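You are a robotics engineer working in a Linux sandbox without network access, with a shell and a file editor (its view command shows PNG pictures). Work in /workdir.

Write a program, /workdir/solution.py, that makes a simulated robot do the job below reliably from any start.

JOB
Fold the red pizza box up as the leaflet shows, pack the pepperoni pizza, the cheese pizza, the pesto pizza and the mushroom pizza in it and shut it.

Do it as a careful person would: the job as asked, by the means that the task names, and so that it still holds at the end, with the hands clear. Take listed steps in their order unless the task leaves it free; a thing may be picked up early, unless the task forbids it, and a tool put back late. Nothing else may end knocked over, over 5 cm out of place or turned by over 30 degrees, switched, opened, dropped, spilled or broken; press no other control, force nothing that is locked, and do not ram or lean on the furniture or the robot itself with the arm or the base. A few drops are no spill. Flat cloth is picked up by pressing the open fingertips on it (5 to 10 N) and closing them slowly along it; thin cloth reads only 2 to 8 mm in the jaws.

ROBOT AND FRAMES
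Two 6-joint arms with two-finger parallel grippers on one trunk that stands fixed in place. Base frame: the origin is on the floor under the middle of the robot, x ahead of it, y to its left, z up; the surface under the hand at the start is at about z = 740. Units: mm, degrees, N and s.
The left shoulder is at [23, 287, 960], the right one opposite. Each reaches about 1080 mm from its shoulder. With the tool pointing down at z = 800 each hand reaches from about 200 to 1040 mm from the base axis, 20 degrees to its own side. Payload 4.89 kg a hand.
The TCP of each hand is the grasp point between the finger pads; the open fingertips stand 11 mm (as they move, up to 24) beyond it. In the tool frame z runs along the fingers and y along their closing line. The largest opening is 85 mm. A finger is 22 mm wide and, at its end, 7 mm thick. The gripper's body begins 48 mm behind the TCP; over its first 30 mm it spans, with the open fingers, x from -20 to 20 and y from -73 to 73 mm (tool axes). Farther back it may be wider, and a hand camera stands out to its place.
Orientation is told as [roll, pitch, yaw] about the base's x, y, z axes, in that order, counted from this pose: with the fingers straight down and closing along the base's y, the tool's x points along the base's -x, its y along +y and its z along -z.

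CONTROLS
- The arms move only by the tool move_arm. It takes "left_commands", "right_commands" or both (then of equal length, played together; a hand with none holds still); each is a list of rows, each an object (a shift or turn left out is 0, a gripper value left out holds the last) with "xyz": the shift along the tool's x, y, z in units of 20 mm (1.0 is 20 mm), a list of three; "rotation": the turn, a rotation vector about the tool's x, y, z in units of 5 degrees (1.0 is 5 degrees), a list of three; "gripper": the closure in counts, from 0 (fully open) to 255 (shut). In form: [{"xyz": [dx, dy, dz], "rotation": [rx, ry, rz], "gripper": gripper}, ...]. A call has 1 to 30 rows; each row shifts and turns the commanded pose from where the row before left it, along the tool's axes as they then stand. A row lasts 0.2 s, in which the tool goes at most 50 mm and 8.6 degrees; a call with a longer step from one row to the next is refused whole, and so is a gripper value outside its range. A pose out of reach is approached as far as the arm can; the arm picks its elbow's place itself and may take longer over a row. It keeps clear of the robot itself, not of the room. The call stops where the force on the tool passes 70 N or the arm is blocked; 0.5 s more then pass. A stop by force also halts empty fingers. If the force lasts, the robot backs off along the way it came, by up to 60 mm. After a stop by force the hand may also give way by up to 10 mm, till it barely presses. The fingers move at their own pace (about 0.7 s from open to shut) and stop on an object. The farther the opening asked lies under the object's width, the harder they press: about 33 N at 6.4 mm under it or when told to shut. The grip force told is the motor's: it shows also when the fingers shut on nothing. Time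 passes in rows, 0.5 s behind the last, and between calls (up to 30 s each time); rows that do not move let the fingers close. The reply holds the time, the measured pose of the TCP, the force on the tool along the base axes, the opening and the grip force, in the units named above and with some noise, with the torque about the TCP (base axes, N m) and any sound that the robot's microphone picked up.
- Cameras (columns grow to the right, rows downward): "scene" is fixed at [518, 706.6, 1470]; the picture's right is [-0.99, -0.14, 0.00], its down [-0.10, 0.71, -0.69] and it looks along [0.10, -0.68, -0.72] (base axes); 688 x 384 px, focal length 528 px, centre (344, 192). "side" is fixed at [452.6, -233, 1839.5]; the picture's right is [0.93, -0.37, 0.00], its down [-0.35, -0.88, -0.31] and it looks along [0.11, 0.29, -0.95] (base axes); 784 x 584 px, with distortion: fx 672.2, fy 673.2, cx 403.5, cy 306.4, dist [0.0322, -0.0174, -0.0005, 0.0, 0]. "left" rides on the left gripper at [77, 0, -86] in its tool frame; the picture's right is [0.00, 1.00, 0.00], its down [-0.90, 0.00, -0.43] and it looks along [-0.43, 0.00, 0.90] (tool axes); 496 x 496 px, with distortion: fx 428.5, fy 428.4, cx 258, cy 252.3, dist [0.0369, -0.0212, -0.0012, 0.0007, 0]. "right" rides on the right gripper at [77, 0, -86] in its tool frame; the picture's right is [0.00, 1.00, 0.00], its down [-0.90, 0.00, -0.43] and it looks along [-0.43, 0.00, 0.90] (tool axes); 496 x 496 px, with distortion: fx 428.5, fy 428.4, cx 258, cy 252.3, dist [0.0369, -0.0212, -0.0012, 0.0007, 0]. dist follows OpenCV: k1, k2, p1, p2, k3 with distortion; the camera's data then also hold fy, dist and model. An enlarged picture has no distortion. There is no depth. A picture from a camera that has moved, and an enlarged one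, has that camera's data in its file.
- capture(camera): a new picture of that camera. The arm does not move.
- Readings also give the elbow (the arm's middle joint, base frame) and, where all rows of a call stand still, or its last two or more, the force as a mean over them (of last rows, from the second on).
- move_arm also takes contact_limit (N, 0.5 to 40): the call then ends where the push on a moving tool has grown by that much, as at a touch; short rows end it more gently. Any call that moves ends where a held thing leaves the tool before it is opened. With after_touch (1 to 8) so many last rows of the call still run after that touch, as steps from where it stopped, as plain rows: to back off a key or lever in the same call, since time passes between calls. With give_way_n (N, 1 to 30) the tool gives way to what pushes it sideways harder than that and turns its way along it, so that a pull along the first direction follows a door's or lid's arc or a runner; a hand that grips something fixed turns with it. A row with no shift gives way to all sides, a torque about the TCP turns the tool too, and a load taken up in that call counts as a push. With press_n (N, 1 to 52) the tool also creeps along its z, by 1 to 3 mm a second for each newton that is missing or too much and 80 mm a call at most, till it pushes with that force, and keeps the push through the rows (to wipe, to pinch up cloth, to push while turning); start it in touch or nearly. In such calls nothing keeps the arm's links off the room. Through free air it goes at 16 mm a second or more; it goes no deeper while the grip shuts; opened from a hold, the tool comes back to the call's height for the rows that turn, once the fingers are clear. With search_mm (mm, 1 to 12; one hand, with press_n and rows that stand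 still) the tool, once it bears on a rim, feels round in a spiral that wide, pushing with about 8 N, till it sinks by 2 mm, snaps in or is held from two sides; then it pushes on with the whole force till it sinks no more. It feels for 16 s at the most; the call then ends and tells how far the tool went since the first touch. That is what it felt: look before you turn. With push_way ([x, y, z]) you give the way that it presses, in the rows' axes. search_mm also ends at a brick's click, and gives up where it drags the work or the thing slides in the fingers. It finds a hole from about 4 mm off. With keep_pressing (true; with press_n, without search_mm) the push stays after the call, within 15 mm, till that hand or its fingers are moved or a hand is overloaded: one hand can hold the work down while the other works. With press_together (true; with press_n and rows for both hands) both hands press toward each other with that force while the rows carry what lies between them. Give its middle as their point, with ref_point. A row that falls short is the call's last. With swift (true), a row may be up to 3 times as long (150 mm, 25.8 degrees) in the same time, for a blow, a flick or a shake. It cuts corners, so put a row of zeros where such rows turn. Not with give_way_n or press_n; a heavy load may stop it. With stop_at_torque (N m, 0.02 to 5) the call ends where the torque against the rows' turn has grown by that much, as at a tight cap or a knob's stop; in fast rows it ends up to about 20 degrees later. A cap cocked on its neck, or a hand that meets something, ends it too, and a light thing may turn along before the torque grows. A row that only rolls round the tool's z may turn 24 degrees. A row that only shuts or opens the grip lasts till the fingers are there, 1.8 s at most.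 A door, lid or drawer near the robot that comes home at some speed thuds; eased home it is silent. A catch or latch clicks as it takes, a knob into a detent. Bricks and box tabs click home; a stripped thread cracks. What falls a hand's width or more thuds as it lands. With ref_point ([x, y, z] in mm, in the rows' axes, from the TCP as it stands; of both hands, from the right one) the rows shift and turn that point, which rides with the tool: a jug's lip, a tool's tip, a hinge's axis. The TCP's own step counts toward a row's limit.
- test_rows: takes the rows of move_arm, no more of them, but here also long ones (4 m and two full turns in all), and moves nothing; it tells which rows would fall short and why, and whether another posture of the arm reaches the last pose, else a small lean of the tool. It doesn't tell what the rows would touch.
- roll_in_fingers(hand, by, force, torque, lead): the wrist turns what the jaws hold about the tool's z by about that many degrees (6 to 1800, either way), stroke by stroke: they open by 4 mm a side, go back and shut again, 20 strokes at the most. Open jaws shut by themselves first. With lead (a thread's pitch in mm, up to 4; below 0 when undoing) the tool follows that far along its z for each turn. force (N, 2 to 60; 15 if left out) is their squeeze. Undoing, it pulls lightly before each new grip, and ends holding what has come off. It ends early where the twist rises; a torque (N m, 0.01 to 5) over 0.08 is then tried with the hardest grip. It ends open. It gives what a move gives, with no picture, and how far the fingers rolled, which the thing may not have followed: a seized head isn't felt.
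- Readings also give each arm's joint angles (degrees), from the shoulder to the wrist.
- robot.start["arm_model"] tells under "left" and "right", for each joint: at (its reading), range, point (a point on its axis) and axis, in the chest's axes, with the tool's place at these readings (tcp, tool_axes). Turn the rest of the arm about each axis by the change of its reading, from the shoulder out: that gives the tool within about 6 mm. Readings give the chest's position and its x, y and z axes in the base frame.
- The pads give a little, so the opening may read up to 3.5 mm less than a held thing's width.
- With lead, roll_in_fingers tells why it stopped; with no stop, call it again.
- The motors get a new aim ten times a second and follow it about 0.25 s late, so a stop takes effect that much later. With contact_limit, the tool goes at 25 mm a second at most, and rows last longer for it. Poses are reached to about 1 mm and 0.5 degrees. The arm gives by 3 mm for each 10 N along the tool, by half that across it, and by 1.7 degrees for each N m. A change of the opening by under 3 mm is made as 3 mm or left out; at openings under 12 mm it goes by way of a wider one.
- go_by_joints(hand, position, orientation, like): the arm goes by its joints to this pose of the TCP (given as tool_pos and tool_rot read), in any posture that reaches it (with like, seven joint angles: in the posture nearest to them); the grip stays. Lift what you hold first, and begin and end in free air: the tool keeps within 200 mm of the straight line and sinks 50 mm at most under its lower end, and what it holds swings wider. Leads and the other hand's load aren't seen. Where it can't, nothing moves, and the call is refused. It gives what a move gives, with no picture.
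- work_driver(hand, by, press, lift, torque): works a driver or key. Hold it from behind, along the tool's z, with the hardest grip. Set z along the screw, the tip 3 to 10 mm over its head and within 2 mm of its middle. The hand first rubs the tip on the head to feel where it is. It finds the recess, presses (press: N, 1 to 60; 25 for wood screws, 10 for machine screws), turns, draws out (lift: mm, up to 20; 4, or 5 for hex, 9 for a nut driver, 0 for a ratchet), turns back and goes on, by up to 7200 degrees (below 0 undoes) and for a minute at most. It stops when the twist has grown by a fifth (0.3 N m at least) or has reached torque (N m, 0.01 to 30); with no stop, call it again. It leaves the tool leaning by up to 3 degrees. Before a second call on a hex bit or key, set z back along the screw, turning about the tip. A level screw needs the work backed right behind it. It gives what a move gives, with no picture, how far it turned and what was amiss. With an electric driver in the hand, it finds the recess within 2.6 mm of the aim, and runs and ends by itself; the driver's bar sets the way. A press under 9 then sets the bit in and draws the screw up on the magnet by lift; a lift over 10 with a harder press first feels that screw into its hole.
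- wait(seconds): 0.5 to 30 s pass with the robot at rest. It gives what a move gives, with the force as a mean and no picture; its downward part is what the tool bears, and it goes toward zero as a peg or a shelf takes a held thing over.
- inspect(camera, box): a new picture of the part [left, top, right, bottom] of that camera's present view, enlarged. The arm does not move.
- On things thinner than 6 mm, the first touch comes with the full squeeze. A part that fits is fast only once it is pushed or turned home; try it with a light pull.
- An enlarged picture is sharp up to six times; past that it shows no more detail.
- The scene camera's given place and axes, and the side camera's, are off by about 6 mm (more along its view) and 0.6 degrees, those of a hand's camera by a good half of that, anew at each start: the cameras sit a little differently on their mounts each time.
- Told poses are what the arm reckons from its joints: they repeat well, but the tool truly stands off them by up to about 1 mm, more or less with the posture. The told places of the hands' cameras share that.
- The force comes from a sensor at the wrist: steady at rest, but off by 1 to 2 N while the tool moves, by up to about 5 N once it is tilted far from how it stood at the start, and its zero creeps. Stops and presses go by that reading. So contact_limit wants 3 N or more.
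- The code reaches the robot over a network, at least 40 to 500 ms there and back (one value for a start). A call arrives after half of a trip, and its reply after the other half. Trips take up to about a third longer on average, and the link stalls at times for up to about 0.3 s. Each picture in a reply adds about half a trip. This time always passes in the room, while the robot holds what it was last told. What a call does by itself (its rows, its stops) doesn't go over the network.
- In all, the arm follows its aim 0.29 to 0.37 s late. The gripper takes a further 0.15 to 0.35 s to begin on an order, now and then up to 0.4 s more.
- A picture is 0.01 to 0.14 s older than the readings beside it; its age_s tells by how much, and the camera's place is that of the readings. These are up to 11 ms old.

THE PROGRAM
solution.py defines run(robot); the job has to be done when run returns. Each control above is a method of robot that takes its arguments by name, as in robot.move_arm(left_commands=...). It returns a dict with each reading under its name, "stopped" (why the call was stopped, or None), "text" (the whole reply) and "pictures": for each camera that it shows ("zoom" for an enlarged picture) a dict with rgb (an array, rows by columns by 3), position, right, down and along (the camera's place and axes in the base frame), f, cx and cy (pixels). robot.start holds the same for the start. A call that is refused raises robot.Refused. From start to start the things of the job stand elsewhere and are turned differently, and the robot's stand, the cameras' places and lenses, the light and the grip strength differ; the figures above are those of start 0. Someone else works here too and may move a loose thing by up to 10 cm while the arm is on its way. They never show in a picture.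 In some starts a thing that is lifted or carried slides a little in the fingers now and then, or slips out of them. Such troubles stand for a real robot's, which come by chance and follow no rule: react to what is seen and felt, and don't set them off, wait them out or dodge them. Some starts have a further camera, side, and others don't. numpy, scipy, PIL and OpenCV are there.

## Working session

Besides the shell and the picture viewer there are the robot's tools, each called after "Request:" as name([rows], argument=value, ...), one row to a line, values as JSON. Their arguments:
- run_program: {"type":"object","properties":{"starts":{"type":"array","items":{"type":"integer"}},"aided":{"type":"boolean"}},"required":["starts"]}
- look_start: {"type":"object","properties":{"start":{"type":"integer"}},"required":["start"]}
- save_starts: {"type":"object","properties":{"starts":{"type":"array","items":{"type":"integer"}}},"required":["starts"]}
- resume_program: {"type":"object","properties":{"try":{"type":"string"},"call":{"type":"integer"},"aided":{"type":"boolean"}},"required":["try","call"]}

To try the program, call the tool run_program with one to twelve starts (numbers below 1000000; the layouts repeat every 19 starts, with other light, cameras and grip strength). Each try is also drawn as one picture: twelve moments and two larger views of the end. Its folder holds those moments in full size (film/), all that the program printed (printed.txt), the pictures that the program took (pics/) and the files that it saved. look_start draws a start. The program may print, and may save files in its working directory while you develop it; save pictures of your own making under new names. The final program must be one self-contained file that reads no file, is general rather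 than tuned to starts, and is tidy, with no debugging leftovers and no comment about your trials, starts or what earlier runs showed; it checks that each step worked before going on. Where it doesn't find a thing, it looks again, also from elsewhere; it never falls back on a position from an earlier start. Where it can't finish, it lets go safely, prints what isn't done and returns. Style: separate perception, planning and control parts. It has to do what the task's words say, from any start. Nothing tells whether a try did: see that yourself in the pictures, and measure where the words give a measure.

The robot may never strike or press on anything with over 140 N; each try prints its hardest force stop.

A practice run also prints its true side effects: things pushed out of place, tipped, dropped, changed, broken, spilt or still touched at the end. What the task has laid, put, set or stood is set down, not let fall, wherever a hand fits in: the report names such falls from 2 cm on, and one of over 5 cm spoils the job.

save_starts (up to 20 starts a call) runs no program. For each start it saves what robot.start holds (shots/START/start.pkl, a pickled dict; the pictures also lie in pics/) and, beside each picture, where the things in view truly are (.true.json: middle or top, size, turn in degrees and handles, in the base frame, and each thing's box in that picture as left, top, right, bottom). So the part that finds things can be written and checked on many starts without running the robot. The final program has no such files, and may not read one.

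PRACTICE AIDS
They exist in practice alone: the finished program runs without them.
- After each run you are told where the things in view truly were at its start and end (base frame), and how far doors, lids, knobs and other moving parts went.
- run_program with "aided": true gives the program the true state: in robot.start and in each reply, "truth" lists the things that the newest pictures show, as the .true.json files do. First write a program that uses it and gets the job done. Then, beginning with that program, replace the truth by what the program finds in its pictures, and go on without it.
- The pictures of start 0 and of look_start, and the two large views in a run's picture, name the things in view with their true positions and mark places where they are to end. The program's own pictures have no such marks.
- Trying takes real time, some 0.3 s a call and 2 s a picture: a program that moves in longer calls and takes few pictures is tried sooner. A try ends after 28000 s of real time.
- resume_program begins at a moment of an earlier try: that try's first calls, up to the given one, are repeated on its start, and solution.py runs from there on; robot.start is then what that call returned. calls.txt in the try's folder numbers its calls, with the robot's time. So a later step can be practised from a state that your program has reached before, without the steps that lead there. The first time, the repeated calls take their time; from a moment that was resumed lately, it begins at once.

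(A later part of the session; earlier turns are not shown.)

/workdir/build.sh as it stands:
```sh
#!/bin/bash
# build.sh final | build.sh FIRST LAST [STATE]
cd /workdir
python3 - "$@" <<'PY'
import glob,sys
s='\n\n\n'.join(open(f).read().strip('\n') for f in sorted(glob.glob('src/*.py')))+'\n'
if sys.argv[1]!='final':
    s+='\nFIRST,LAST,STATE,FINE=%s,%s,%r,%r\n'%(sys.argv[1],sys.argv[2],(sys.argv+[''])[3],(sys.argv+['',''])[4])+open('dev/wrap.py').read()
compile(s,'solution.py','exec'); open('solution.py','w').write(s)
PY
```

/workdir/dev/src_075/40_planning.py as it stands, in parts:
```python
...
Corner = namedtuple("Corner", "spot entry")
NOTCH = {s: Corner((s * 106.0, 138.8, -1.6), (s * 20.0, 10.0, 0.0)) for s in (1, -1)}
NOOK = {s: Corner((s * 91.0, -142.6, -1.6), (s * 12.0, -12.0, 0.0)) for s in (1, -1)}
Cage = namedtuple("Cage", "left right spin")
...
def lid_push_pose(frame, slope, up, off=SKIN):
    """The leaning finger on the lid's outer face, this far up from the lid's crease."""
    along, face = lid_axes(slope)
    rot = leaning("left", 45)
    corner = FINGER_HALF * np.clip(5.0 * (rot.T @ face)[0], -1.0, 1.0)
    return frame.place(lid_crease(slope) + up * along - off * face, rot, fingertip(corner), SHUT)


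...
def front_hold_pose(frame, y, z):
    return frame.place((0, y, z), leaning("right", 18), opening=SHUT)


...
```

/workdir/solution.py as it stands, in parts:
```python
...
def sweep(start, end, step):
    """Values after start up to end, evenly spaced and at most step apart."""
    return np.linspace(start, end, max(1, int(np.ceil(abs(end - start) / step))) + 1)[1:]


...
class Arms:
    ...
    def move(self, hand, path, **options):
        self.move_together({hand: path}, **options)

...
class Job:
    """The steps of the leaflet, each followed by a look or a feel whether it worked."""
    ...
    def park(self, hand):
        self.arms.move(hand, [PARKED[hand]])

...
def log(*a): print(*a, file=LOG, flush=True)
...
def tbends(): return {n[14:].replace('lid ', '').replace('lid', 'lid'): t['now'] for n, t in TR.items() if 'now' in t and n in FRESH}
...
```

Request:
run_program(starts=[233,235,128,8,228], aided=true)

```text
start 233: the program ran to its end; ended at 153 s after 63 calls; force stops 0; side effects: none; picture: runs/077_start233/film.png
truly, at the start (base frame, mm): red pizza box middle [417.0, 113.0, 741.0], turned -33.0 degrees; pepperoni pizza middle [382.0, -188.0, 753.0], turned -86.0 degrees; red pizza box inside top [418.0, 114.0, 743.0], turned -33.0 degrees; cheese pizza middle [388.0, -276.0, 753.0], turned -46.0 degrees; pesto pizza middle [470.0, -183.0, 753.0], turned -6.0 degrees; mushroom pizza middle [476.0, -271.0, 753.0], turned 34.0 degrees; red pizza box right back ear middle [560.0, 146.0, 741.0], turned to 0.0 degrees (shut 90.0, open 0.0); red pizza box right side middle [502.0, 57.0, 741.0], turned to 0.0 degrees (shut 90.0, open 0.0); red pizza box back wall middle [476.0, 202.0, 741.0], turned to -0.0 degrees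 (shut 90.0, open 0.0); red pizza box right lid wing middle [610.0, 239.0, 741.0], turned to 0.0 degrees (shut 90.0, open 0.0); red pizza box lid middle [531.0, 288.0, 741.0], turned to 0.0 degrees (shut 90.0, open 0.0); red pizza box left back ear middle [390.0, 258.0, 741.0], turned to 0.0 degrees (shut 90.0, open 0.0); red pizza box right front ear middle [443.0, -34.0, 741.0], turned to -0.0 degrees (shut 90.0, open 0.0); pizza project tray middle [429.0, -229.0, 748.0], turned -86.0 degrees; red pizza box left side middle [331.0, 169.0, 741.0], turned to 0.0 degrees (shut 90.0, open 0.0); red pizza box front wall middle [358.0, 23.0, 741.0], turned to -0.0 degrees (shut 90.0, open 0.0)
truly, at the end (base frame, mm): red pizza box middle [579.0, 94.0, 742.0], turned -2.0 degrees; pepperoni pizza middle [382.0, -188.0, 753.0], turned -86.0 degrees; red pizza box inside top [579.0, 96.0, 743.0], turned -2.0 degrees; cheese pizza middle [388.0, -276.0, 753.0], turned -46.0 degrees; pesto pizza middle [470.0, -183.0, 753.0], turned -6.0 degrees; mushroom pizza middle [476.0, -271.0, 753.0], turned 34.0 degrees; red pizza box left back ear middle [481.0, 204.0, 742.0], turned to -0.0 degrees (shut 90.0, open 0.0); red pizza box left side middle [477.0, 98.0, 742.0], turned to -0.0 degrees (shut 90.0, open 0.0); red pizza box back wall middle [583.0, 201.0, 742.0], turned to -0.1 degrees (shut 90.0, open 0.0); red pizza box left lid wing middle [494.0, 309.0, 742.0], turned to -0.0 degrees (shut 90.0, open 0.0); red pizza box lid middle [586.0, 303.0, 742.0], turned to 0.1 degrees (shut 90.0, open 0.0); red pizza box left front ear middle [474.0, -11.0, 742.0], turned to 0.0 degrees (shut 90.0, open 0.0); red pizza box right back ear middle [685.0, 197.0, 742.0], turned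 to 0.1 degrees (shut 90.0, open 0.0); red pizza box front wall middle [576.0, -13.0, 742.0], turned to -0.0 degrees (shut 90.0, open 0.0); red pizza box right side middle [682.0, 91.0, 742.0], turned to -0.1 degrees (shut 90.0, open 0.0); red pizza box wall top middle [575.0, -37.0, 742.0], turned to -0.0 degrees (shut 90.0, open 0.0)
truly, parts that move: red pizza box right back ear turns from 90 (shut) to 0 (open) degrees: 0 at the start, 0 to 0.1 on the way, 0.1 at the end; red pizza box right side turns from 90 (shut) to 0 (open) degrees: 0 at the start, -0.1 to 0 on the way, -0.1 at the end; red pizza box back wall turns from 90 (shut) to 0 (open) degrees: -0 at the start, -0.1 to -0 on the way, -0.1 at the end; red pizza box right lid wing turns from 90 (shut) to 0 (open) degrees: 0 at the start, 0 to 0 on the way, -0 at the end; red pizza box lid turns from 90 (shut) to 0 (open) degrees: 0 at the start, 0 to 0.1 on the way, 0.1 at the end; red pizza box left back ear turns from 90 (shut) to 0 (open) degrees: 0 at the start, -0.1 to 0 on the way, -0 at the end; red pizza box right front ear turns from 90 (shut) to 0 (open) degrees: -0 at the start, -0.3 to -0 on the way, 0 at the end; red pizza box left side turns from 90 (shut) to 0 (open) degrees: 0 at the start, -0.1 to 0 on the way, -0 at the end
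The box is folded, packed and shut.

start 235: the program ran to its end; ended at 156 s after 64 calls; force stops 0; side effects: none; picture: runs/077_start235/film.png
truly, at the start (base frame, mm): red pizza box middle [419.0, 130.0, 741.0], turned -28.0 degrees; pepperoni pizza middle [498.0, -228.0, 753.0], turned -2.0 degrees; red pizza box inside top [420.0, 131.0, 743.0], turned -28.0 degrees; cheese pizza middle [586.0, -231.0, 753.0], turned 38.0 degrees; pesto pizza middle [501.0, -140.0, 753.0], turned 78.0 degrees; mushroom pizza middle [589.0, -143.0, 753.0], turned 118.0 degrees; red pizza box right side middle [509.0, 82.0, 741.0], turned to 0.0 degrees (shut 90.0, open 0.0); red pizza box right back ear middle [559.0, 176.0, 741.0], turned to 0.0 degrees (shut 90.0, open 0.0); red pizza box right front ear middle [458.0, -14.0, 741.0], turned to -0.0 degrees (shut 90.0, open 0.0); pizza project tray middle [543.0, -185.0, 748.0], turned -2.0 degrees; red pizza box back wall middle [470.0, 224.0, 741.0], turned to -0.0 degrees (shut 90.0, open 0.0); red pizza box right lid wing middle [601.0, 273.0, 741.0], turned to 0.0 degrees (shut 90.0, open 0.0); red pizza box front wall middle [369.0, 35.0, 741.0], turned to -0.0 degrees (shut 90.0, open 0.0); red pizza box wall top middle [357.0, 14.0, 741.0], turned to -0.0 degrees (shut 90.0, open 0.0); red pizza box lid middle [518.0, 314.0, 741.0], turned to 0.0 degrees (shut 90.0, open 0.0); red pizza box inner wall middle [346.0, -7.0, 741.0], turned to 0.0 degrees (shut 90.0, open 0.0)
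truly, at the end (base frame, mm): red pizza box middle [576.0, 135.0, 742.0], turned -5.0 degrees; pepperoni pizza middle [498.0, -228.0, 753.0], turned -2.0 degrees; red pizza box inside top [577.0, 137.0, 743.0], turned -5.0 degrees; cheese pizza middle [586.0, -231.0, 753.0], turned 38.0 degrees; pesto pizza middle [501.0, -140.0, 753.0], turned 78.0 degrees; mushroom pizza middle [589.0, -143.0, 753.0], turned 118.0 degrees; red pizza box left back ear middle [485.0, 251.0, 742.0], turned to -0.1 degrees (shut 90.0, open 0.0); red pizza box left side middle [475.0, 145.0, 742.0], turned to -0.1 degrees (shut 90.0, open 0.0); red pizza box back wall middle [587.0, 242.0, 742.0], turned to -0.1 degrees (shut 90.0, open 0.0); red pizza box left lid wing middle [504.0, 355.0, 742.0], turned to -0.1 degrees (shut 90.0, open 0.0); red pizza box lid middle [596.0, 343.0, 742.0], turned to 0.1 degrees (shut 90.0, open 0.0); red pizza box left front ear middle [464.0, 36.0, 742.0], turned to 0.0 degrees (shut 90.0, open 0.0); red pizza box front wall middle [566.0, 28.0, 742.0], turned to 0.0 degrees (shut 90.0, open 0.0); red pizza box right back ear middle [688.0, 231.0, 742.0], turned to 0.0 degrees (shut 90.0, open 0.0); red pizza box right side middle [678.0, 125.0, 742.0], turned to -0.0 degrees (shut 90.0, open 0.0); red pizza box wall top middle [564.0, 4.0, 742.0], turned to -0.0 degrees (shut 90.0, open 0.0)
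truly, parts that move: red pizza box right side turns from 90 (shut) to 0 (open) degrees: 0 at the start, 0 to 0 on the way, -0 at the end; red pizza box right back ear turns from 90 (shut) to 0 (open) degrees: 0 at the start, 0 to 0 on the way, 0 at the end; red pizza box right front ear turns from 90 (shut) to 0 (open) degrees: -0 at the start, -0 to -0 on the way, 0 at the end; red pizza box back wall turns from 90 (shut) to 0 (open) degrees: -0 at the start, -0.1 to -0 on the way, -0.1 at the end; red pizza box right lid wing turns from 90 (shut) to 0 (open) degrees: 0 at the start, 0 to 0 on the way, 0 at the end; red pizza box front wall turns from 90 (shut) to 0 (open) degrees: -0 at the start, -0 to -0 on the way, 0 at the end; red pizza box wall top turns from 90 (shut) to 0 (open) degrees: -0 at the start, -0 to -0 on the way, -0 at the end; red pizza box lid turns from 90 (shut) to 0 (open) degrees: 0 at the start, 0 to 0.1 on the way, 0.1 at the end
The box is folded, packed and shut.

start 128: the program ran to its end; ended at 245 s after 95 calls; force stops 0; side effects: none; picture: runs/077_start128/film.png
truly, at the start (base frame, mm): red pizza box middle [427.0, -2.0, 741.0], turned -107.0 degrees; pepperoni pizza middle [446.0, -328.0, 753.0], turned 1.0 degrees; red pizza box inside top [429.0, -3.0, 743.0], turned -107.0 degrees; cheese pizza middle [534.0, -326.0, 753.0], turned 41.0 degrees; pesto pizza middle [444.0, -240.0, 753.0], turned 81.0 degrees; mushroom pizza middle [532.0, -238.0, 753.0], turned 121.0 degrees; red pizza box left lid wing middle [657.0, 26.0, 741.0], turned to 0.0 degrees (shut 90.0, open 0.0); red pizza box left back ear middle [558.0, 65.0, 741.0], turned to 0.0 degrees (shut 90.0, open 0.0); red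 pizza box lid middle [628.0, -62.0, 741.0], turned to 0.0 degrees (shut 90.0, open 0.0); red pizza box back wall middle [530.0, -33.0, 741.0], turned to -0.0 degrees (shut 90.0, open 0.0); red pizza box left side middle [456.0, 96.0, 741.0], turned to 0.0 degrees (shut 90.0, open 0.0); red pizza box lid flap middle [721.0, -90.0, 741.0], turned to 0.0 degrees (shut 90.0, open 0.0); red pizza box right lid wing middle [604.0, -152.0, 741.0], turned to 0.0 degrees (shut 90.0, open 0.0); pizza project tray middle [489.0, -283.0, 748.0], turned 1.0 degrees; red pizza box right back ear middle [500.0, -130.0, 741.0], turned to 0.0 degrees (shut 90.0, open 0.0); pizza box leaflet middle [937.0, 19.0, 873.0], turned -90.0 degrees
truly, at the end (base frame, mm): red pizza box middle [580.0, 48.0, 742.0], turned -3.0 degrees; pepperoni pizza middle [446.0, -328.0, 753.0], turned 1.0 degrees; red pizza box inside top [580.0, 50.0, 743.0], turned -3.0 degrees; cheese pizza middle [534.0, -326.0, 753.0], turned 41.0 degrees; pesto pizza middle [444.0, -240.0, 753.0], turned 81.0 degrees; mushroom pizza middle [532.0, -238.0, 753.0], turned 121.0 degrees; red pizza box left back ear middle [483.0, 160.0, 742.0], turned to -0.0 degrees (shut 90.0, open 0.0); red pizza box left side middle [478.0, 53.0, 742.0], turned to -0.0 degrees (shut 90.0, open 0.0); red pizza box back wall middle [585.0, 155.0, 742.0], turned to -0.0 degrees (shut 90.0, open 0.0); red pizza box left lid wing middle [498.0, 265.0, 742.0], turned to -0.0 degrees (shut 90.0, open 0.0); red pizza box lid middle [590.0, 257.0, 742.0], turned to 0.0 degrees (shut 90.0, open 0.0); red pizza box left front ear middle [473.0, -55.0, 742.0], turned to 0.0 degrees (shut 90.0, open 0.0); red pizza box right back ear middle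 [687.0, 150.0, 742.0], turned to 0.0 degrees (shut 90.0, open 0.0); red pizza box front wall middle [574.0, -59.0, 742.0], turned to 0.0 degrees (shut 90.0, open 0.0); red pizza box right side middle [682.0, 43.0, 742.0], turned to -0.1 degrees (shut 90.0, open 0.0); pizza project tray middle [489.0, -283.0, 748.0], turned 1.0 degrees
truly, parts that move: red pizza box left lid wing turns from 90 (shut) to 0 (open) degrees: 0 at the start, -0.1 to 0 on the way, -0 at the end; red pizza box left back ear turns from 90 (shut) to 0 (open) degrees: 0 at the start, -0.1 to 0.2 on the way, -0 at the end; red pizza box lid turns from 90 (shut) to 0 (open) degrees: 0 at the start, 0 to 0.1 on the way, 0 at the end; red pizza box back wall turns from 90 (shut) to 0 (open) degrees: -0 at the start, -0.1 to -0 on the way, -0 at the end; red pizza box left side turns from 90 (shut) to 0 (open) degrees: 0 at the start, 0 to 0 on the way, -0 at the end; red pizza box lid flap turns from 90 (shut) to 0 (open) degrees: 0 at the start, 0 to 0 on the way, -0 at the end; red pizza box right lid wing turns from 90 (shut) to 0 (open) degrees: 0 at the start, 0 to 0 on the way, -0 at the end; red pizza box right back ear turns from 90 (shut) to 0 (open) degrees: 0 at the start, 0 to 0 on the way, 0 at the end
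The box is folded, packed and shut.

start 8: the program ran to its end; ended at 247 s after 97 calls; force stops 0; side effects: none; picture: runs/077_start8/film.png
truly, at the start (base frame, mm): red pizza box middle [462.0, -62.0, 741.0], turned -90.0 degrees; pepperoni pizza middle [421.0, -425.0, 753.0], turned -59.0 degrees; red pizza box inside top [464.0, -62.0, 743.0], turned -90.0 degrees; cheese pizza middle [466.0, -500.0, 753.0], turned -19.0 degrees; pesto pizza middle [496.0, -379.0, 753.0], turned 21.0 degrees; mushroom pizza middle [542.0, -454.0, 753.0], turned 61.0 degrees; red pizza box left side middle [463.0, 40.0, 741.0], turned to 0.0 degrees (shut 90.0, open 0.0); red pizza box back wall middle [569.0, -63.0, 741.0], turned to -0.0 degrees (shut 90.0, open 0.0); red pizza box front wall middle [355.0, -62.0, 741.0], turned to -0.0 degrees (shut 90.0, open 0.0); red pizza box left back ear middle [569.0, 39.0, 741.0], turned to 0.0 degrees (shut 90.0, open 0.0); red pizza box right side middle [462.0, -165.0, 741.0], turned to 0.0 degrees (shut 90.0, open 0.0); red pizza box left front ear middle [354.0, 40.0, 741.0], turned to -0.0 degrees (shut 90.0, open 0.0); red pizza box wall top middle [331.0, -62.0, 741.0], turned to -0.0 degrees (shut 90.0, open 0.0); red pizza box right back ear middle [568.0, -165.0, 741.0], turned to 0.0 degrees (shut 90.0, open 0.0); red pizza box inner wall middle [308.0, -62.0, 741.0], turned to -0.0 degrees (shut 90.0, open 0.0); red pizza box right front ear middle [353.0, -164.0, 741.0], turned to -0.0 degrees (shut 90.0, open 0.0)
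truly, at the end (base frame, mm): red pizza box middle [587.0, 34.0, 742.0], turned -2.0 degrees; pepperoni pizza middle [421.0, -425.0, 753.0], turned -59.0 degrees; red pizza box inside top [587.0, 36.0, 743.0], turned -2.0 degrees; cheese pizza middle [466.0, -500.0, 753.0], turned -19.0 degrees; pesto pizza middle [496.0, -379.0, 753.0], turned 21.0 degrees; mushroom pizza middle [542.0, -454.0, 753.0], turned 61.0 degrees; red pizza box left back ear middle [488.0, 144.0, 742.0], turned to 0.1 degrees (shut 90.0, open 0.0); red pizza box left side middle [485.0, 37.0, 742.0], turned to -0.0 degrees (shut 90.0, open 0.0); red pizza box back wall middle [590.0, 141.0, 742.0], turned to -0.0 degrees (shut 90.0, open 0.0); red pizza box left lid wing middle [500.0, 249.0, 742.0], turned to 0.0 degrees (shut 90.0, open 0.0); red pizza box lid middle [593.0, 243.0, 741.0], turned to 0.0 degrees (shut 90.0, open 0.0); red pizza box left front ear middle [481.0, -72.0, 742.0], turned to 0.0 degrees (shut 90.0, open 0.0); red pizza box right back ear middle [692.0, 137.0, 742.0], turned to 0.0 degrees (shut 90.0, open 0.0); red pizza box front wall middle [583.0, -73.0, 742.0], turned to 0.0 degrees (shut 90.0, open 0.0); red pizza box right side middle [689.0, 31.0, 742.0], turned to 0.0 degrees (shut 90.0, open 0.0); red pizza box wall top middle [583.0, -97.0, 742.0], turned to -0.0 degrees (shut 90.0, open 0.0)
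truly, parts that move: red pizza box left side turns from 90 (shut) to 0 (open) degrees: 0 at the start, 0 to 0 on the way, -0 at the end; red pizza box back wall turns from 90 (shut) to 0 (open) degrees: -0 at the start, -0 to -0 on the way, -0 at the end; red pizza box front wall turns from 90 (shut) to 0 (open) degrees: -0 at the start, -0 to 0.1 on the way, 0 at the end; red pizza box left back ear turns from 90 (shut) to 0 (open) degrees: 0 at the start, 0 to 0.4 on the way, 0.1 at the end; red pizza box right side turns from 90 (shut) to 0 (open) degrees: 0 at the start, 0 to 0.1 on the way, 0 at the end; red pizza box left front ear turns from 90 (shut) to 0 (open) degrees: -0 at the start, -0 to -0 on the way, 0 at the end; red pizza box wall top turns from 90 (shut) to 0 (open) degrees: -0 at the start, -0 to -0 on the way, -0 at the end; red pizza box right back ear turns from 90 (shut) to 0 (open) degrees: 0 at the start, 0 to 0 on the way, 0 at the end
The box is folded, packed and shut.

start 228: the program ran to its end; ended at 219 s after 93 calls; force stops 0; side effects: none; picture: runs/077_start228/film.png
truly, at the start (base frame, mm): red pizza box middle [496.0, 100.0, 741.0], turned -105.0 degrees; pepperoni pizza middle [626.0, -300.0, 753.0], turned 74.0 degrees; red pizza box inside top [498.0, 99.0, 743.0], turned -105.0 degrees; cheese pizza middle [650.0, -215.0, 753.0], turned 114.0 degrees; pesto pizza middle [541.0, -275.0, 753.0], turned 154.0 degrees; mushroom pizza middle [566.0, -191.0, 753.0], turned -166.0 degrees; red pizza box left side middle [523.0, 199.0, 741.0], turned to 0.0 degrees (shut 90.0, open 0.0); red pizza box left back ear middle [626.0, 170.0, 741.0], turned to 0.0 degrees (shut 90.0, open 0.0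); red pizza box back wall middle [600.0, 72.0, 741.0], turned to -0.0 degrees (shut 90.0, open 0.0); red pizza box left front ear middle [418.0, 227.0, 741.0], turned to -0.0 degrees (shut 90.0, open 0.0); red pizza box front wall middle [393.0, 128.0, 741.0], turned to -0.0 degrees (shut 90.0, open 0.0); red pizza box wall top middle [370.0, 134.0, 741.0], turned to 0.0 degrees (shut 90.0, open 0.0); pizza project tray middle [596.0, -245.0, 748.0], turned 74.0 degrees; red pizza box right side middle [469.0, 1.0, 741.0], turned to 0.0 degrees (shut 90.0, open 0.0); red pizza box inner wall middle [347.0, 141.0, 741.0], turned to 0.0 degrees (shut 90.0, open 0.0); red pizza box left lid wing middle [725.0, 134.0, 741.0], turned to 0.0 degrees (shut 90.0, open 0.0)
truly, at the end (base frame, mm): red pizza box middle [611.0, 90.0, 742.0], turned -3.0 degrees; pepperoni pizza middle [626.0, -300.0, 753.0], turned 74.0 degrees; red pizza box inside top [611.0, 91.0, 743.0], turned -3.0 degrees; cheese pizza middle [650.0, -215.0, 753.0], turned 114.0 degrees; pesto pizza middle [541.0, -275.0, 753.0], turned 154.0 degrees; mushroom pizza middle [566.0, -191.0, 753.0], turned -166.0 degrees; red pizza box left back ear middle [515.0, 202.0, 742.0], turned to -0.1 degrees (shut 90.0, open 0.0); red pizza box left side middle [509.0, 95.0, 742.0], turned to -0.1 degrees (shut 90.0, open 0.0); red pizza box back wall middle [617.0, 197.0, 742.0], turned to -0.1 degrees (shut 90.0, open 0.0); red pizza box left lid wing middle [530.0, 306.0, 742.0], turned to -0.0 degrees (shut 90.0, open 0.0); red pizza box lid middle [623.0, 299.0, 742.0], turned to 0.1 degrees (shut 90.0, open 0.0); red pizza box left front ear middle [504.0, -14.0, 742.0], turned to 0.0 degrees (shut 90.0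, open 0.0); red pizza box right back ear middle [719.0, 191.0, 742.0], turned to 0.0 degrees (shut 90.0, open 0.0); red pizza box front wall middle [605.0, -18.0, 742.0], turned to 0.0 degrees (shut 90.0, open 0.0); red pizza box right side middle [713.0, 84.0, 742.0], turned to -0.0 degrees (shut 90.0, open 0.0); red pizza box wall top middle [604.0, -41.0, 742.0], turned to -0.0 degrees (shut 90.0, open 0.0)
truly, parts that move: red pizza box left side turns from 90 (shut) to 0 (open) degrees: 0 at the start, -0.1 to 0 on the way, -0.1 at the end; red pizza box left back ear turns from 90 (shut) to 0 (open) degrees: 0 at the start, -0.2 to 0 on the way, -0.1 at the end; red pizza box back wall turns from 90 (shut) to 0 (open) degrees: -0 at the start, -0.1 to -0 on the way, -0.1 at the end; red pizza box left front ear turns from 90 (shut) to 0 (open) degrees: -0 at the start, -0 to -0 on the way, 0 at the end; red pizza box front wall turns from 90 (shut) to 0 (open) degrees: -0 at the start, -0 to -0 on the way, 0 at the end; red pizza box wall top turns from 90 (shut) to 0 (open) degrees: 0 at the start, 0 to 0 on the way, -0 at the end; red pizza box right side turns from 90 (shut) to 0 (open) degrees: 0 at the start, 0 to 0 on the way, -0 at the end; red pizza box inner wall turns from 90 (shut) to 0 (open) degrees: 0 at the start, 0 to 0 on the way, -0 at the end
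The box is folded, packed and shut.
```

```bash
cd /workdir && for d in runs/077_*; do echo == $d; grep -E "70 N| slide |STEP" $d/log.txt | sed -E 's/ +/ /g' | cut -c1-150 | grep -v "14[0-9]\.[0-9]\] \[.* r "; done
```

```text
== runs/077_start128
STEP 0 laying the box ready call 0 t 0.0 [426.9 -2.1 740. ] -106.6 {}
 23 slide l [-126. 149.2 13.3] [-0.5 0.2 -0.4] 0.0 16.3 r [125.8 150.5 16.1] [ 0.8 -0.6 7.9] 0.0 17.1 box [-0.3 -1.3] -0.0
 33 slide l [-105.2 137.6 0.2] [-0.5 0.5 -0.1] 0.0 16.2 r [106.8 140.5 0.8] [ 0.4 -0.5 0.7] 0.0 16.8 box [-114.3 83.3] 63.1
 34 slide l [-115.3 143.2 4.5] [-0.3 0.6 -0.8] 0.0 16.1 r [116.5 145.5 4.3] [ 0.8 -0.7 1.6] 0.0 17.1 box [-2.8 -0.5] -0.7
 58 slide l [-125.2 148.8 12.1] [-0. 1.1 -0. ] 0.0 16.1 r [ 104.9 -154.6 12.3] [0.6 1.3 0.6] 0.0 17.5 box [-1.3 -0.4] -0.1
 65 slide l [-106.4 127.5 2.4] [0.2 3.4 5.2] 0.0 11.2 r [ 103.8 -142.7 0.8] [ 0.2 -1.2 0.8] 0.0 17.0 box [56.1 3.3] 40.1
 66 slide l [-111.7 129.4 4.5] [ 0. -0.2 0.5] 0.0 16.9 r [ 115.2 -149.9 5.2] [-0.7 0.3 0.6] 0.0 16.9 box [-10.4 8.2] -2.9
STEP 1 end call 93 t 240.8 [579.6 48.2 740. ] -2.9 {}
== runs/077_start228
STEP 0 laying the box ready call 0 t 0.0 [496.2 100. 740. ] -105.2 {}
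 23 slide l [-124.6 150.9 12.5] [ 0.1 0.4 -0.3] 0.0 28.2 r [127.5 149.8 12.7] [-1.2 0.6 0.3] 0.0 27.9 box [-0.5 -1.5] 0.2
 31 slide l [-110.2 134.5 2.4] [1.4 1.6 4.7] 0.0 28.2 r [102. 151.4 2.7] [ 2.6 -2.1 7. ] 0.0 25.1 box [-4.9 94.9] 53.4
 32 slide l [-124.8 137.3 4.8] [-0.1 -0.7 -0.3] 0.0 28.5 r [107.1 154.3 4.1] [-0.5 0. -0.6] 0.0 28.2 box [-2.3 -2.2] -4.3
 56 slide l [-124.5 149.3 12.4] [-0.2 0.1 -0.2] 0.0 27.7 r [ 104.8 -153.7 12.1] [0.7 0.7 0.2] 0.0 24.9 box [-1.7 -0.6] -0.1
 63 slide l [-113.8 133.2 2.5] [0.9 2.8 5.2] 0.0 28.8 r [ 97.1 -137. 2.6] [-1.7 -0.5 3.6] 0.0 25.1 box [-0.7 20.6] 48.6
 64 slide l [-124.4 136.8 4.6] [ 0.2 0. -0.2] 0.0 27.9 r [ 103.5 -142.3 3.9] [0.3 0.3 0.2] 0.0 24.8 box [ 1.4 -0.4] -3.1
STEP 1 end call 91 t 215.6 [611.4 89.6 740. ] -3.1 {}
== runs/077_start233
STEP 0 laying the box ready call 0 t 0.0 [416.8 112.6 740. ] -33.2 {}
 23 slide l [-125.6 149.9 12.2] [-0.1 -0.1 0.1] 0.0 18.5 r [ 103.9 -153.4 11.8] [-0.2 1.1 -0.5] 0.0 18.3 box [-0.6 -1.5] -0.1
 33 slide l [-102. 133.5 2.6] [1.2 2.6 6.1] 0.0 18.9 r [ 104.1 -139.5 2.5] [0.8 2.1 3.4] 0.0 18.3 box [148.8 72.2] 31.0
 34 slide l [-109.7 136.4 4.2] [-0.3 0.5 0. ] 0.0 18.1 r [ 113. -147.8 4.3] [ 0.2 0. -0.2] 0.0 18.5 box [-10.8 4.2] -2.0
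STEP 1 end call 61 t 149.4 [579.2 94.2 740. ] -2.0 {}
== runs/077_start235
STEP 0 laying the box ready call 0 t 0.0 [419. 129.6 740. ] -28.2 {}
 23 slide l [-126.2 149.9 12.3] [0.7 0.1 0.2] 0.0 32.1 r [ 103. -154.6 13. ] [ 0.2 0.3 -0. ] 0.0 32.2 box [ 0. -1.1] -0.1
 34 slide l [-106.7 134.9 1.8] [1.7 2.3 5.2] 0.0 32.0 r [ 116.7 -125.4 1.6] [-0.4 2.3 3.5] 0.0 29.4 box [136.9 78. ] 22.3
 35 slide l [-116.8 138.7 4.1] [ 1.3 -0.5 -0.3] 0.0 32.5 r [ 123.3 -132.1 4.3] [ 0. 0.6 -0.6] 0.0 32.4 box [-13.6 -5. ] -5.5
STEP 1 end call 62 t 152.5 [576.4 135. 740. ] -5.5 {}
== runs/077_start8
STEP 0 laying the box ready call 0 t 0.0 [462.4 -62.4 740. ] -90.3 {}
 23 slide l [-128.1 149. 12.8] [0.2 0.3 0.2] 0.0 19.4 r [124.8 150.3 12.4] [-0.2 -0.8 -0.5] 0.0 27.3 box [ 1.3 -0.8] -0.3
 32 slide l [-123.7 132.7 1. ] [ 0.4 -0.1 -0.2] 0.0 20.0 r [ 86.8 156.6 2.2] [ 1.1 -2.8 6.7] 0.0 25.4 box [-94.3 92.3] 42.9
 33 slide l [-135.2 136.3 4.6] [ 0.4 -0.5 -0.2] 0.0 19.4 r [ 95.1 161.2 3.3] [-0.7 -0.4 0.4] 0.0 26.7 box [ 4.4 -5.9] -6.2
 57 slide l [-125.5 151.5 12.7] [ 0.4 -0.1 -0.3] 0.0 28.4 r [ 102. -152.3 12. ] [-0.3 -0.4 0. ] 0.0 27.7 box [ 0.1 -2. ] 0.1
 67 slide l [-106.5 139.7 0.9] [-0.3 -0.3 -0.1] 0.0 28.4 r [ 99.9 -136.5 2.2] [-2.7 -0.2 3.8] 0.0 27.6 box [15.2 21.1] 44.9
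 68 slide l [-116.9 146.9 4.1] [ 0.3 -0.7 0.2] 0.0 28.6 r [ 104.5 -139.9 4.9] [-0.9 0.3 -0.3] 0.0 27.6 box [-3.4 -6.2] -1.7
STEP 1 end call 95 t 243.3 [586.6 33.8 740. ] -1.7 {}
```

```bash
cd /workdir && ./build.sh 0 0 && sed -i 's/138.8, -1.6)/138.8, -0.8)/; s/-142.6, -1.6)/-142.6, -0.8)/' solution.py && grep -n "^NOTCH\|^NOOK" solution.py
```

```text
533:NOTCH = {s: Corner((s * 106.0, 138.8, -0.8), (s * 20.0, 10.0, 0.0)) for s in (1, -1)}
534:NOOK = {s: Corner((s * 91.0, -142.6, -0.8), (s * 12.0, -12.0, 0.0)) for s in (1, -1)}
```

Request:
run_program(starts=[233,235,8], aided=true)

```text
start 233: the program ran to its end; ended at 156 s after 64 calls; force stops 0; side effects: none; picture: runs/078_start233/film.png
truly, at the start (base frame, mm): red pizza box middle [417.0, 113.0, 741.0], turned -33.0 degrees; pepperoni pizza middle [382.0, -188.0, 753.0], turned -86.0 degrees; red pizza box inside top [418.0, 114.0, 743.0], turned -33.0 degrees; cheese pizza middle [388.0, -276.0, 753.0], turned -46.0 degrees; pesto pizza middle [470.0, -183.0, 753.0], turned -6.0 degrees; mushroom pizza middle [476.0, -271.0, 753.0], turned 34.0 degrees; red pizza box right back ear middle [560.0, 146.0, 741.0], turned to 0.0 degrees (shut 90.0, open 0.0); red pizza box right side middle [502.0, 57.0, 741.0], turned to 0.0 degrees (shut 90.0, open 0.0); red pizza box back wall middle [476.0, 202.0, 741.0], turned to -0.0 degrees (shut 90.0, open 0.0); red pizza box right lid wing middle [610.0, 239.0, 741.0], turned to 0.0 degrees (shut 90.0, open 0.0); red pizza box lid middle [531.0, 288.0, 741.0], turned to 0.0 degrees (shut 90.0, open 0.0); red pizza box left back ear middle [390.0, 258.0, 741.0], turned to 0.0 degrees (shut 90.0, open 0.0); red pizza box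 right front ear middle [443.0, -34.0, 741.0], turned to -0.0 degrees (shut 90.0, open 0.0); pizza project tray middle [429.0, -229.0, 748.0], turned -86.0 degrees; red pizza box left side middle [331.0, 169.0, 741.0], turned to 0.0 degrees (shut 90.0, open 0.0); red pizza box front wall middle [358.0, 23.0, 741.0], turned to -0.0 degrees (shut 90.0, open 0.0)
truly, at the end (base frame, mm): red pizza box middle [582.0, 101.0, 742.0], turned 0.0 degrees; pepperoni pizza middle [382.0, -188.0, 753.0], turned -86.0 degrees; red pizza box inside top [582.0, 103.0, 743.0], turned 0.0 degrees; cheese pizza middle [388.0, -276.0, 753.0], turned -46.0 degrees; pesto pizza middle [470.0, -183.0, 753.0], turned -6.0 degrees; mushroom pizza middle [476.0, -271.0, 753.0], turned 34.0 degrees; red pizza box left back ear middle [480.0, 208.0, 742.0], turned to 0.0 degrees (shut 90.0, open 0.0); red pizza box left side middle [479.0, 101.0, 742.0], turned to 0.0 degrees (shut 90.0, open 0.0); red pizza box back wall middle [581.0, 209.0, 741.0], turned to 0.0 degrees (shut 90.0, open 0.0); red pizza box left lid wing middle [489.0, 313.0, 741.0], turned to -0.0 degrees (shut 90.0, open 0.0); red pizza box lid middle [581.0, 311.0, 741.0], turned to -0.0 degrees (shut 90.0, open 0.0); red pizza box left front ear middle [480.0, -8.0, 742.0], turned to 0.0 degrees (shut 90.0, open 0.0); red pizza box right back ear middle [683.0, 208.0, 742.0], turned to 0.0 degrees (shut 90.0, open 0.0); red pizza box right side middle [684.0, 101.0, 742.0], turned to 0.0 degrees (shut 90.0, open 0.0); red pizza box front wall middle [582.0, -6.0, 742.0], turned to -0.0 degrees (shut 90.0, open 0.0); red pizza box wall top middle [582.0, -30.0, 741.0], turned to -0.0 degrees (shut 90.0, open 0.0)
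truly, parts that move: red pizza box right back ear turns from 90 (shut) to 0 (open) degrees: 0 at the start, 0 to 0 on the way, 0 at the end; red pizza box right side turns from 90 (shut) to 0 (open) degrees: 0 at the start, 0 to 0 on the way, 0 at the end; red pizza box back wall turns from 90 (shut) to 0 (open) degrees: -0 at the start, -0 to -0 on the way, 0 at the end; red pizza box right lid wing turns from 90 (shut) to 0 (open) degrees: 0 at the start, 0 to 0 on the way, 0 at the end; red pizza box lid turns from 90 (shut) to 0 (open) degrees: 0 at the start, 0 to 0 on the way, -0 at the end; red pizza box left back ear turns from 90 (shut) to 0 (open) degrees: 0 at the start, 0 to 0 on the way, 0 at the end; red pizza box right front ear turns from 90 (shut) to 0 (open) degrees: -0 at the start, -0 to 0.1 on the way, 0 at the end; red pizza box left side turns from 90 (shut) to 0 (open) degrees: 0 at the start, 0 to 0 on the way, 0 at the end
The box is folded, packed and shut.

start 235: the program ran to its end; ended at 156 s after 64 calls; force stops 0; side effects: none; picture: runs/078_start235/film.png
truly, at the start (base frame, mm): red pizza box middle [419.0, 130.0, 741.0], turned -28.0 degrees; pepperoni pizza middle [498.0, -228.0, 753.0], turned -2.0 degrees; red pizza box inside top [420.0, 131.0, 743.0], turned -28.0 degrees; cheese pizza middle [586.0, -231.0, 753.0], turned 38.0 degrees; pesto pizza middle [501.0, -140.0, 753.0], turned 78.0 degrees; mushroom pizza middle [589.0, -143.0, 753.0], turned 118.0 degrees; red pizza box right side middle [509.0, 82.0, 741.0], turned to 0.0 degrees (shut 90.0, open 0.0); red pizza box right back ear middle [559.0, 176.0, 741.0], turned to 0.0 degrees (shut 90.0, open 0.0); red pizza box right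 front ear middle [458.0, -14.0, 741.0], turned to -0.0 degrees (shut 90.0, open 0.0); pizza project tray middle [543.0, -185.0, 748.0], turned -2.0 degrees; red pizza box back wall middle [470.0, 224.0, 741.0], turned to -0.0 degrees (shut 90.0, open 0.0); red pizza box right lid wing middle [601.0, 273.0, 741.0], turned to 0.0 degrees (shut 90.0, open 0.0); red pizza box front wall middle [369.0, 35.0, 741.0], turned to -0.0 degrees (shut 90.0, open 0.0); red pizza box wall top middle [357.0, 14.0, 741.0], turned to -0.0 degrees (shut 90.0, open 0.0); red pizza box lid middle [518.0, 314.0, 741.0], turned to 0.0 degrees (shut 90.0, open 0.0); red pizza box inner wall middle [346.0, -7.0, 741.0], turned to 0.0 degrees (shut 90.0, open 0.0)
truly, at the end (base frame, mm): red pizza box middle [585.0, 136.0, 742.0], turned -2.0 degrees; pepperoni pizza middle [498.0, -228.0, 753.0], turned -2.0 degrees; red pizza box inside top [585.0, 138.0, 743.0], turned -2.0 degrees; cheese pizza middle [586.0, -231.0, 753.0], turned 38.0 degrees; pesto pizza middle [501.0, -140.0, 753.0], turned 78.0 degrees; mushroom pizza middle [589.0, -143.0, 753.0], turned 118.0 degrees; red pizza box left back ear middle [486.0, 246.0, 742.0], turned to 0.1 degrees (shut 90.0, open 0.0); red pizza box left side middle [483.0, 139.0, 742.0], turned to 0.0 degrees (shut 90.0, open 0.0); red pizza box back wall middle [588.0, 243.0, 742.0], turned to -0.0 degrees (shut 90.0, open 0.0); red pizza box left lid wing middle [499.0, 351.0, 742.0], turned to 0.0 degrees (shut 90.0, open 0.0); red pizza box lid middle [591.0, 345.0, 741.0], turned to 0.0 degrees (shut 90.0, open 0.0); red pizza box left front ear middle [479.0, 30.0, 742.0], turned to 0.0 degrees (shut 90.0, open 0.0); red pizza box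 right back ear middle [690.0, 239.0, 742.0], turned to 0.0 degrees (shut 90.0, open 0.0); red pizza box front wall middle [581.0, 29.0, 742.0], turned to 0.0 degrees (shut 90.0, open 0.0); red pizza box right side middle [687.0, 133.0, 742.0], turned to 0.0 degrees (shut 90.0, open 0.0); red pizza box wall top middle [581.0, 5.0, 742.0], turned to -0.0 degrees (shut 90.0, open 0.0)
truly, parts that move: red pizza box right side turns from 90 (shut) to 0 (open) degrees: 0 at the start, 0 to 0.1 on the way, 0 at the end; red pizza box right back ear turns from 90 (shut) to 0 (open) degrees: 0 at the start, 0 to 0 on the way, 0 at the end; red pizza box right front ear turns from 90 (shut) to 0 (open) degrees: -0 at the start, -0.1 to -0 on the way, -0 at the end; red pizza box back wall turns from 90 (shut) to 0 (open) degrees: -0 at the start, -0 to -0 on the way, -0 at the end; red pizza box right lid wing turns from 90 (shut) to 0 (open) degrees: 0 at the start, 0 to 0 on the way, 0 at the end; red pizza box front wall turns from 90 (shut) to 0 (open) degrees: -0 at the start, -0 to -0 on the way, 0 at the end; red pizza box wall top turns from 90 (shut) to 0 (open) degrees: -0 at the start, -0 to -0 on the way, -0 at the end; red pizza box lid turns from 90 (shut) to 0 (open) degrees: 0 at the start, 0 to 0 on the way, 0 at the end
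The box is folded, packed and shut.

start 8: the program ran to its end; ended at 244 s after 97 calls; force stops 0; side effects: none; picture: runs/078_start8/film.png
truly, at the start (base frame, mm): red pizza box middle [462.0, -62.0, 741.0], turned -90.0 degrees; pepperoni pizza middle [421.0, -425.0, 753.0], turned -59.0 degrees; red pizza box inside top [464.0, -62.0, 743.0], turned -90.0 degrees; cheese pizza middle [466.0, -500.0, 753.0], turned -19.0 degrees; pesto pizza middle [496.0, -379.0, 753.0], turned 21.0 degrees; mushroom pizza middle [542.0, -454.0, 753.0], turned 61.0 degrees; red pizza box left side middle [463.0, 40.0, 741.0], turned to 0.0 degrees (shut 90.0, open 0.0); red pizza box back wall middle [569.0, -63.0, 741.0], turned to -0.0 degrees (shut 90.0, open 0.0); red pizza box front wall middle [355.0, -62.0, 741.0], turned to -0.0 degrees (shut 90.0, open 0.0); red pizza box left back ear middle [569.0, 39.0, 741.0], turned to 0.0 degrees (shut 90.0, open 0.0); red pizza box right side middle [462.0, -165.0, 741.0], turned to 0.0 degrees (shut 90.0, open 0.0); red pizza box left front ear middle [354.0, 40.0, 741.0], turned to -0.0 degrees (shut 90.0, open 0.0); red pizza box wall top middle [331.0, -62.0, 741.0], turned to -0.0 degrees (shut 90.0, open 0.0); red pizza box right back ear middle [568.0, -165.0, 741.0], turned to 0.0 degrees (shut 90.0, open 0.0); red pizza box inner wall middle [308.0, -62.0, 741.0], turned to -0.0 degrees (shut 90.0, open 0.0); red pizza box right front ear middle [353.0, -164.0, 741.0], turned to -0.0 degrees (shut 90.0, open 0.0)
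truly, at the end (base frame, mm): red pizza box middle [587.0, 38.0, 742.0], turned -1.0 degrees; pepperoni pizza middle [421.0, -425.0, 753.0], turned -59.0 degrees; red pizza box inside top [587.0, 40.0, 743.0], turned -1.0 degrees; cheese pizza middle [466.0, -500.0, 753.0], turned -19.0 degrees; pesto pizza middle [496.0, -379.0, 753.0], turned 21.0 degrees; mushroom pizza middle [542.0, -454.0, 753.0], turned 61.0 degrees; red pizza box left back ear middle [487.0, 146.0, 742.0], turned to 0.0 degrees (shut 90.0, open 0.0); red pizza box left side middle [485.0, 40.0, 742.0], turned to 0.0 degrees (shut 90.0, open 0.0); red pizza box back wall middle [589.0, 145.0, 742.0], turned to -0.0 degrees (shut 90.0, open 0.0); red pizza box left lid wing middle [498.0, 251.0, 741.0], turned to 0.0 degrees (shut 90.0, open 0.0); red pizza box lid middle [590.0, 247.0, 742.0], turned to 0.0 degrees (shut 90.0, open 0.0); red pizza box left front ear middle [484.0, -69.0, 742.0], turned to 0.0 degrees (shut 90.0, open 0.0); red pizza box right back ear middle [691.0, 143.0, 742.0], turned to 0.0 degrees (shut 90.0, open 0.0); red pizza box right side middle [690.0, 37.0, 742.0], turned to -0.0 degrees (shut 90.0, open 0.0); red pizza box front wall middle [586.0, -69.0, 742.0], turned to -0.0 degrees (shut 90.0, open 0.0); red pizza box wall top middle [586.0, -93.0, 742.0], turned to 0.0 degrees (shut 90.0, open 0.0)
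truly, parts that move: red pizza box left side turns from 90 (shut) to 0 (open) degrees: 0 at the start, 0 to 0 on the way, 0 at the end; red pizza box back wall turns from 90 (shut) to 0 (open) degrees: -0 at the start, -0 to -0 on the way, -0 at the end; red pizza box front wall turns from 90 (shut) to 0 (open) degrees: -0 at the start, -0 to -0 on the way, -0 at the end; red pizza box left back ear turns from 90 (shut) to 0 (open) degrees: 0 at the start, 0 to 0.1 on the way, 0 at the end; red pizza box right side turns from 90 (shut) to 0 (open) degrees: 0 at the start, 0 to 0 on the way, -0 at the end; red pizza box left front ear turns from 90 (shut) to 0 (open) degrees: -0 at the start, -0 to -0 on the way, 0 at the end; red pizza box wall top turns from 90 (shut) to 0 (open) degrees: -0 at the start, -0 to -0 on the way, 0 at the end; red pizza box right back ear turns from 90 (shut) to 0 (open) degrees: 0 at the start, 0 to 0 on the way, 0 at the end
The box is folded, packed and shut.
```

```bash
cd /workdir && for d in runs/078_*; do echo == $d; grep -E "70 N| slide |STEP 1" $d/log.txt | sed -E 's/ +/ /g' | cut -c1-150 | grep -v "14[0-9]\.[0-9]\] \[.* r \|1[23]\.[0-9]\] \[.* r "; done
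```

```text
== runs/078_start233
 23 slide l [-125.4 150.5 11.3] [ 0.2 -0.1 -0.2] 0.0 18.5 r [ 103.3 -153.4 11. ] [-0.2 1.2 -0.5] 0.0 18.3 box [-0.6 -1.7] -0.1
 34 slide l [-107.1 138.1 -0.2] [0.8 1.8 2.9] 0.0 18.1 r [ 89.6 -142.7 0. ] [0.2 2.3 2.6] 0.0 18.4 box [143.4 79.6] 33.1
 35 slide l [-117.6 143. 3.5] [ 0. -0.8 0.2] 0.0 18.8 r [ 95.2 -148.2 3.2] [ 0.6 0.1 -0.7] 0.0 18.5 box [1.8 1.2] 0.0
STEP 1 end call 62 t 151.8 [581.8 101.2 740. ] 0.0 {}
== runs/078_start235
 23 slide l [-126.2 150.3 11.5] [0.9 0.1 0.2] 0.0 32.4 r [ 103.6 -154.2 11.4] [0.1 0.3 0.2] 0.0 32.3 box [ 0.1 -1. ] -0.0
 34 slide l [-105.1 137.6 -0.3] [ 0.3 0.4 -0.4] 0.0 32.0 r [ 101.5 -136.1 1.4] [1. 0.7 3.2] 0.0 31.6 box [141.4 84.3] 26.1
 35 slide l [-116. 143.4 3. ] [ 0.8 -0.3 -0.1] 0.0 32.4 r [ 106.1 -140.6 4.4] [-0.2 0.4 -0.5] 0.0 32.3 box [-5.2 -4. ] -2.0
STEP 1 end call 62 t 151.8 [584.8 136. 740. ] -2.0 {}
== runs/078_start8
 23 slide l [-128.1 149.2 10.9] [0.1 0.2 0.1] 0.0 19.3 r [124.8 149.9 11. ] [-0.1 -0.7 -0.5] 0.0 27.7 box [ 1.1 -0.7] -0.3
 32 slide l [-113.6 138.3 0.6] [2.2 0.4 3. ] 0.0 19.7 r [ 99.6 147.6 2.1] [ 0.2 -2.7 5.6] 0.0 25.8 box [-95.9 93.6] 47.4
 33 slide l [-127. 140. 3.5] [ 0.2 -0.5 -0.2] 0.0 19.8 r [105.8 151. 3.4] [-1.6 -0.8 -0.4] 0.0 28.2 box [ 5. -1.8] -2.3
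 57 slide l [-126.7 149.7 11.3] [ 0.4 -0.2 -0.2] 0.0 27.5 r [ 103.3 -151.3 11.2] [-0.2 -0.6 -0.2] 0.0 29.1 box [ 0. -1.9] -0.2
 67 slide l [-104.2 137.7 0.4] [-2. 1.3 3.4] 0.0 27.1 r [ 98.2 -140.7 1.2] [-2.9 -0.5 4.8] 0.0 28.8 box [14.5 18.4] 41.5
 68 slide l [-115.2 143.5 3.5] [ 0.5 -0.7 -0.4] 0.0 26.7 r [ 102. -145.4 3.3] [-1.3 -0. 0. ] 0.0 29.4 box [-2.6 -1.8] -0.9
STEP 1 end call 95 t 240.8 [587.4 38.2 740. ] -0.9 {}
```

```bash
cd /workdir && sed -i 's/138.8, -1.6)/138.8, -1.0)/; s/-142.6, -1.6)/-142.6, -1.0)/' src/40_planning.py && grep "^STEP 10" runs/076_start233/log.txt | cut -c1-60; ./build.sh 10 10 076_start233; cat >> solution.py <<'E'
SKIP=[1]
_t0,_p0=Job.tuck_flap,Job.press_lid_home
def tuck(self):
    if not SKIP: return _t0(self)
    arms, frame = self.arms, self.frame
    arms.move("right", [front_hold_pose(frame, -135, 110), front_hold_pose(frame, -125, 170)]); self.park("right")
    arms.move("left", [lid_push_pose(frame, a, np.interp(a, (95, 145), (148, 85))) for a in sweep(150, 95, 5)]+[lid_push_pose(frame, 95, 148, 60)]); self.park("left")
def press(self):
    if SKIP: return SKIP.pop()
    _p0(self)
Job.tuck_flap,Job.press_lid_home=tuck,press
_l0=Job.looks_otherwise
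def lo(self,g):
    r=_l0(self,g); log('OTHERWISE',r,self.box.bends['back wall'],self.box.bends['lid'],tbends()); return r
Job.looks_otherwise=lo
E
```

```text
STEP 10 shutting the lid call 373 t 1020.9 [579.4 100.8 740.
```

Request:
resume_program(try="076_start233", call=373, aided=true)

```text
start 233: the program ran to its end; ended at 1152 s after 47 calls; force stops 1, the hardest at 70 N; side effects: none; picture: runs/079_start233/film.png
truly, at the start (base frame, mm): red pizza box middle [417.0, 113.0, 741.0], turned -33.0 degrees; pepperoni pizza middle [382.0, -188.0, 753.0], turned -86.0 degrees; red pizza box inside top [418.0, 114.0, 743.0], turned -33.0 degrees; cheese pizza middle [388.0, -276.0, 753.0], turned -46.0 degrees; pesto pizza middle [470.0, -183.0, 753.0], turned -6.0 degrees; mushroom pizza middle [476.0, -271.0, 753.0], turned 34.0 degrees; red pizza box right back ear middle [560.0, 146.0, 741.0], turned to 0.0 degrees (shut 90.0, open 0.0); red pizza box right side middle [502.0, 57.0, 741.0], turned to 0.0 degrees (shut 90.0, open 0.0); red pizza box back wall middle [476.0, 202.0, 741.0], turned to -0.0 degrees (shut 90.0, open 0.0); red pizza box right lid wing middle [610.0, 239.0, 741.0], turned to 0.0 degrees (shut 90.0, open 0.0); red pizza box lid middle [531.0, 288.0, 741.0], turned to 0.0 degrees (shut 90.0, open 0.0); red pizza box left back ear middle [390.0, 258.0, 741.0], turned to 0.0 degrees (shut 90.0, open 0.0); red pizza box right front ear middle [443.0, -34.0, 741.0], turned to -0.0 degrees (shut 90.0, open 0.0); pizza project tray middle [429.0, -229.0, 748.0], turned -86.0 degrees; red pizza box left side middle [331.0, 169.0, 741.0], turned to 0.0 degrees (shut 90.0, open 0.0); red pizza box front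 wall middle [358.0, 23.0, 741.0], turned to -0.0 degrees (shut 90.0, open 0.0)
truly, at the end (base frame, mm): red pizza box middle [581.0, 94.0, 741.0], turned -2.0 degrees; pepperoni pizza middle [613.0, 126.0, 751.0], turned -87.0 degrees; red pizza box inside top [581.0, 96.0, 743.0], turned -2.0 degrees; cheese pizza middle [551.0, 127.0, 751.0], turned -46.0 degrees; pesto pizza middle [612.0, 63.0, 751.0], turned -37.0 degrees; mushroom pizza middle [549.0, 64.0, 751.0], turned 34.0 degrees; red pizza box left lid wing middle [504.0, 101.0, 765.0], turned to 89.8 degrees (shut 90.0, open 0.0); red pizza box left side middle [499.0, 97.0, 762.0], turned to 89.3 degrees (shut 90.0, open 0.0); red pizza box lid middle [581.0, 101.0, 781.0], turned to 94.2 degrees (shut 90.0, open 0.0); red pizza box left back ear middle [524.0, 179.0, 762.0], turned to 89.3 degrees (shut 90.0, open 0.0); red pizza box left front ear middle [522.0, 13.0, 762.0], turned to 89.5 degrees (shut 90.0, open 0.0); red pizza box wall top middle [578.0, 11.0, 782.0], turned to 91.2 degrees (shut 90.0, open 0.0); red pizza box lid flap middle [578.0, 19.0, 763.0], turned to 85.2 degrees (shut 90.0, open 0.0); red pizza box back wall middle [583.0, 182.0, 762.0], turned to 87.0 degrees (shut 90.0, open 0.0); red pizza box inner wall middle [578.0, 15.0, 762.0], turned to 87.8 degrees (shut 90.0, open 0.0); red pizza box front wall middle [578.0, 8.0, 762.0], turned to 89.3 degrees (shut 90.0, open 0.0)
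truly, parts that move: red pizza box right back ear turns from 90 (shut) to 0 (open) degrees: 0 at the start, -19.4 to 149.4 on the way, 89.3 at the end; red pizza box right side turns from 90 (shut) to 0 (open) degrees: 0 at the start, 0 to 142.9 on the way, 89.3 at the end; red pizza box back wall turns from 90 (shut) to 0 (open) degrees: -0 at the start, -0 to 90.6 on the way, 87 at the end; red pizza box right lid wing turns from 90 (shut) to 0 (open) degrees: 0 at the start, 0 to 162 on the way, 95.9 at the end; red pizza box lid turns from 90 (shut) to 0 (open) degrees: 0 at the start, -3.8 to 94.2 on the way, 94.2 at the end; red pizza box left back ear turns from 90 (shut) to 0 (open) degrees: 0 at the start, -38.1 to 150.5 on the way, 89.3 at the end; red pizza box right front ear turns from 90 (shut) to 0 (open) degrees: -0 at the start, -19.5 to 150.8 on the way, 89.5 at the end; red pizza box left side turns from 90 (shut) to 0 (open) degrees: 0 at the start, 0 to 148.8 on the way, 89.3 at the end
The box is folded, packed and shut.
```

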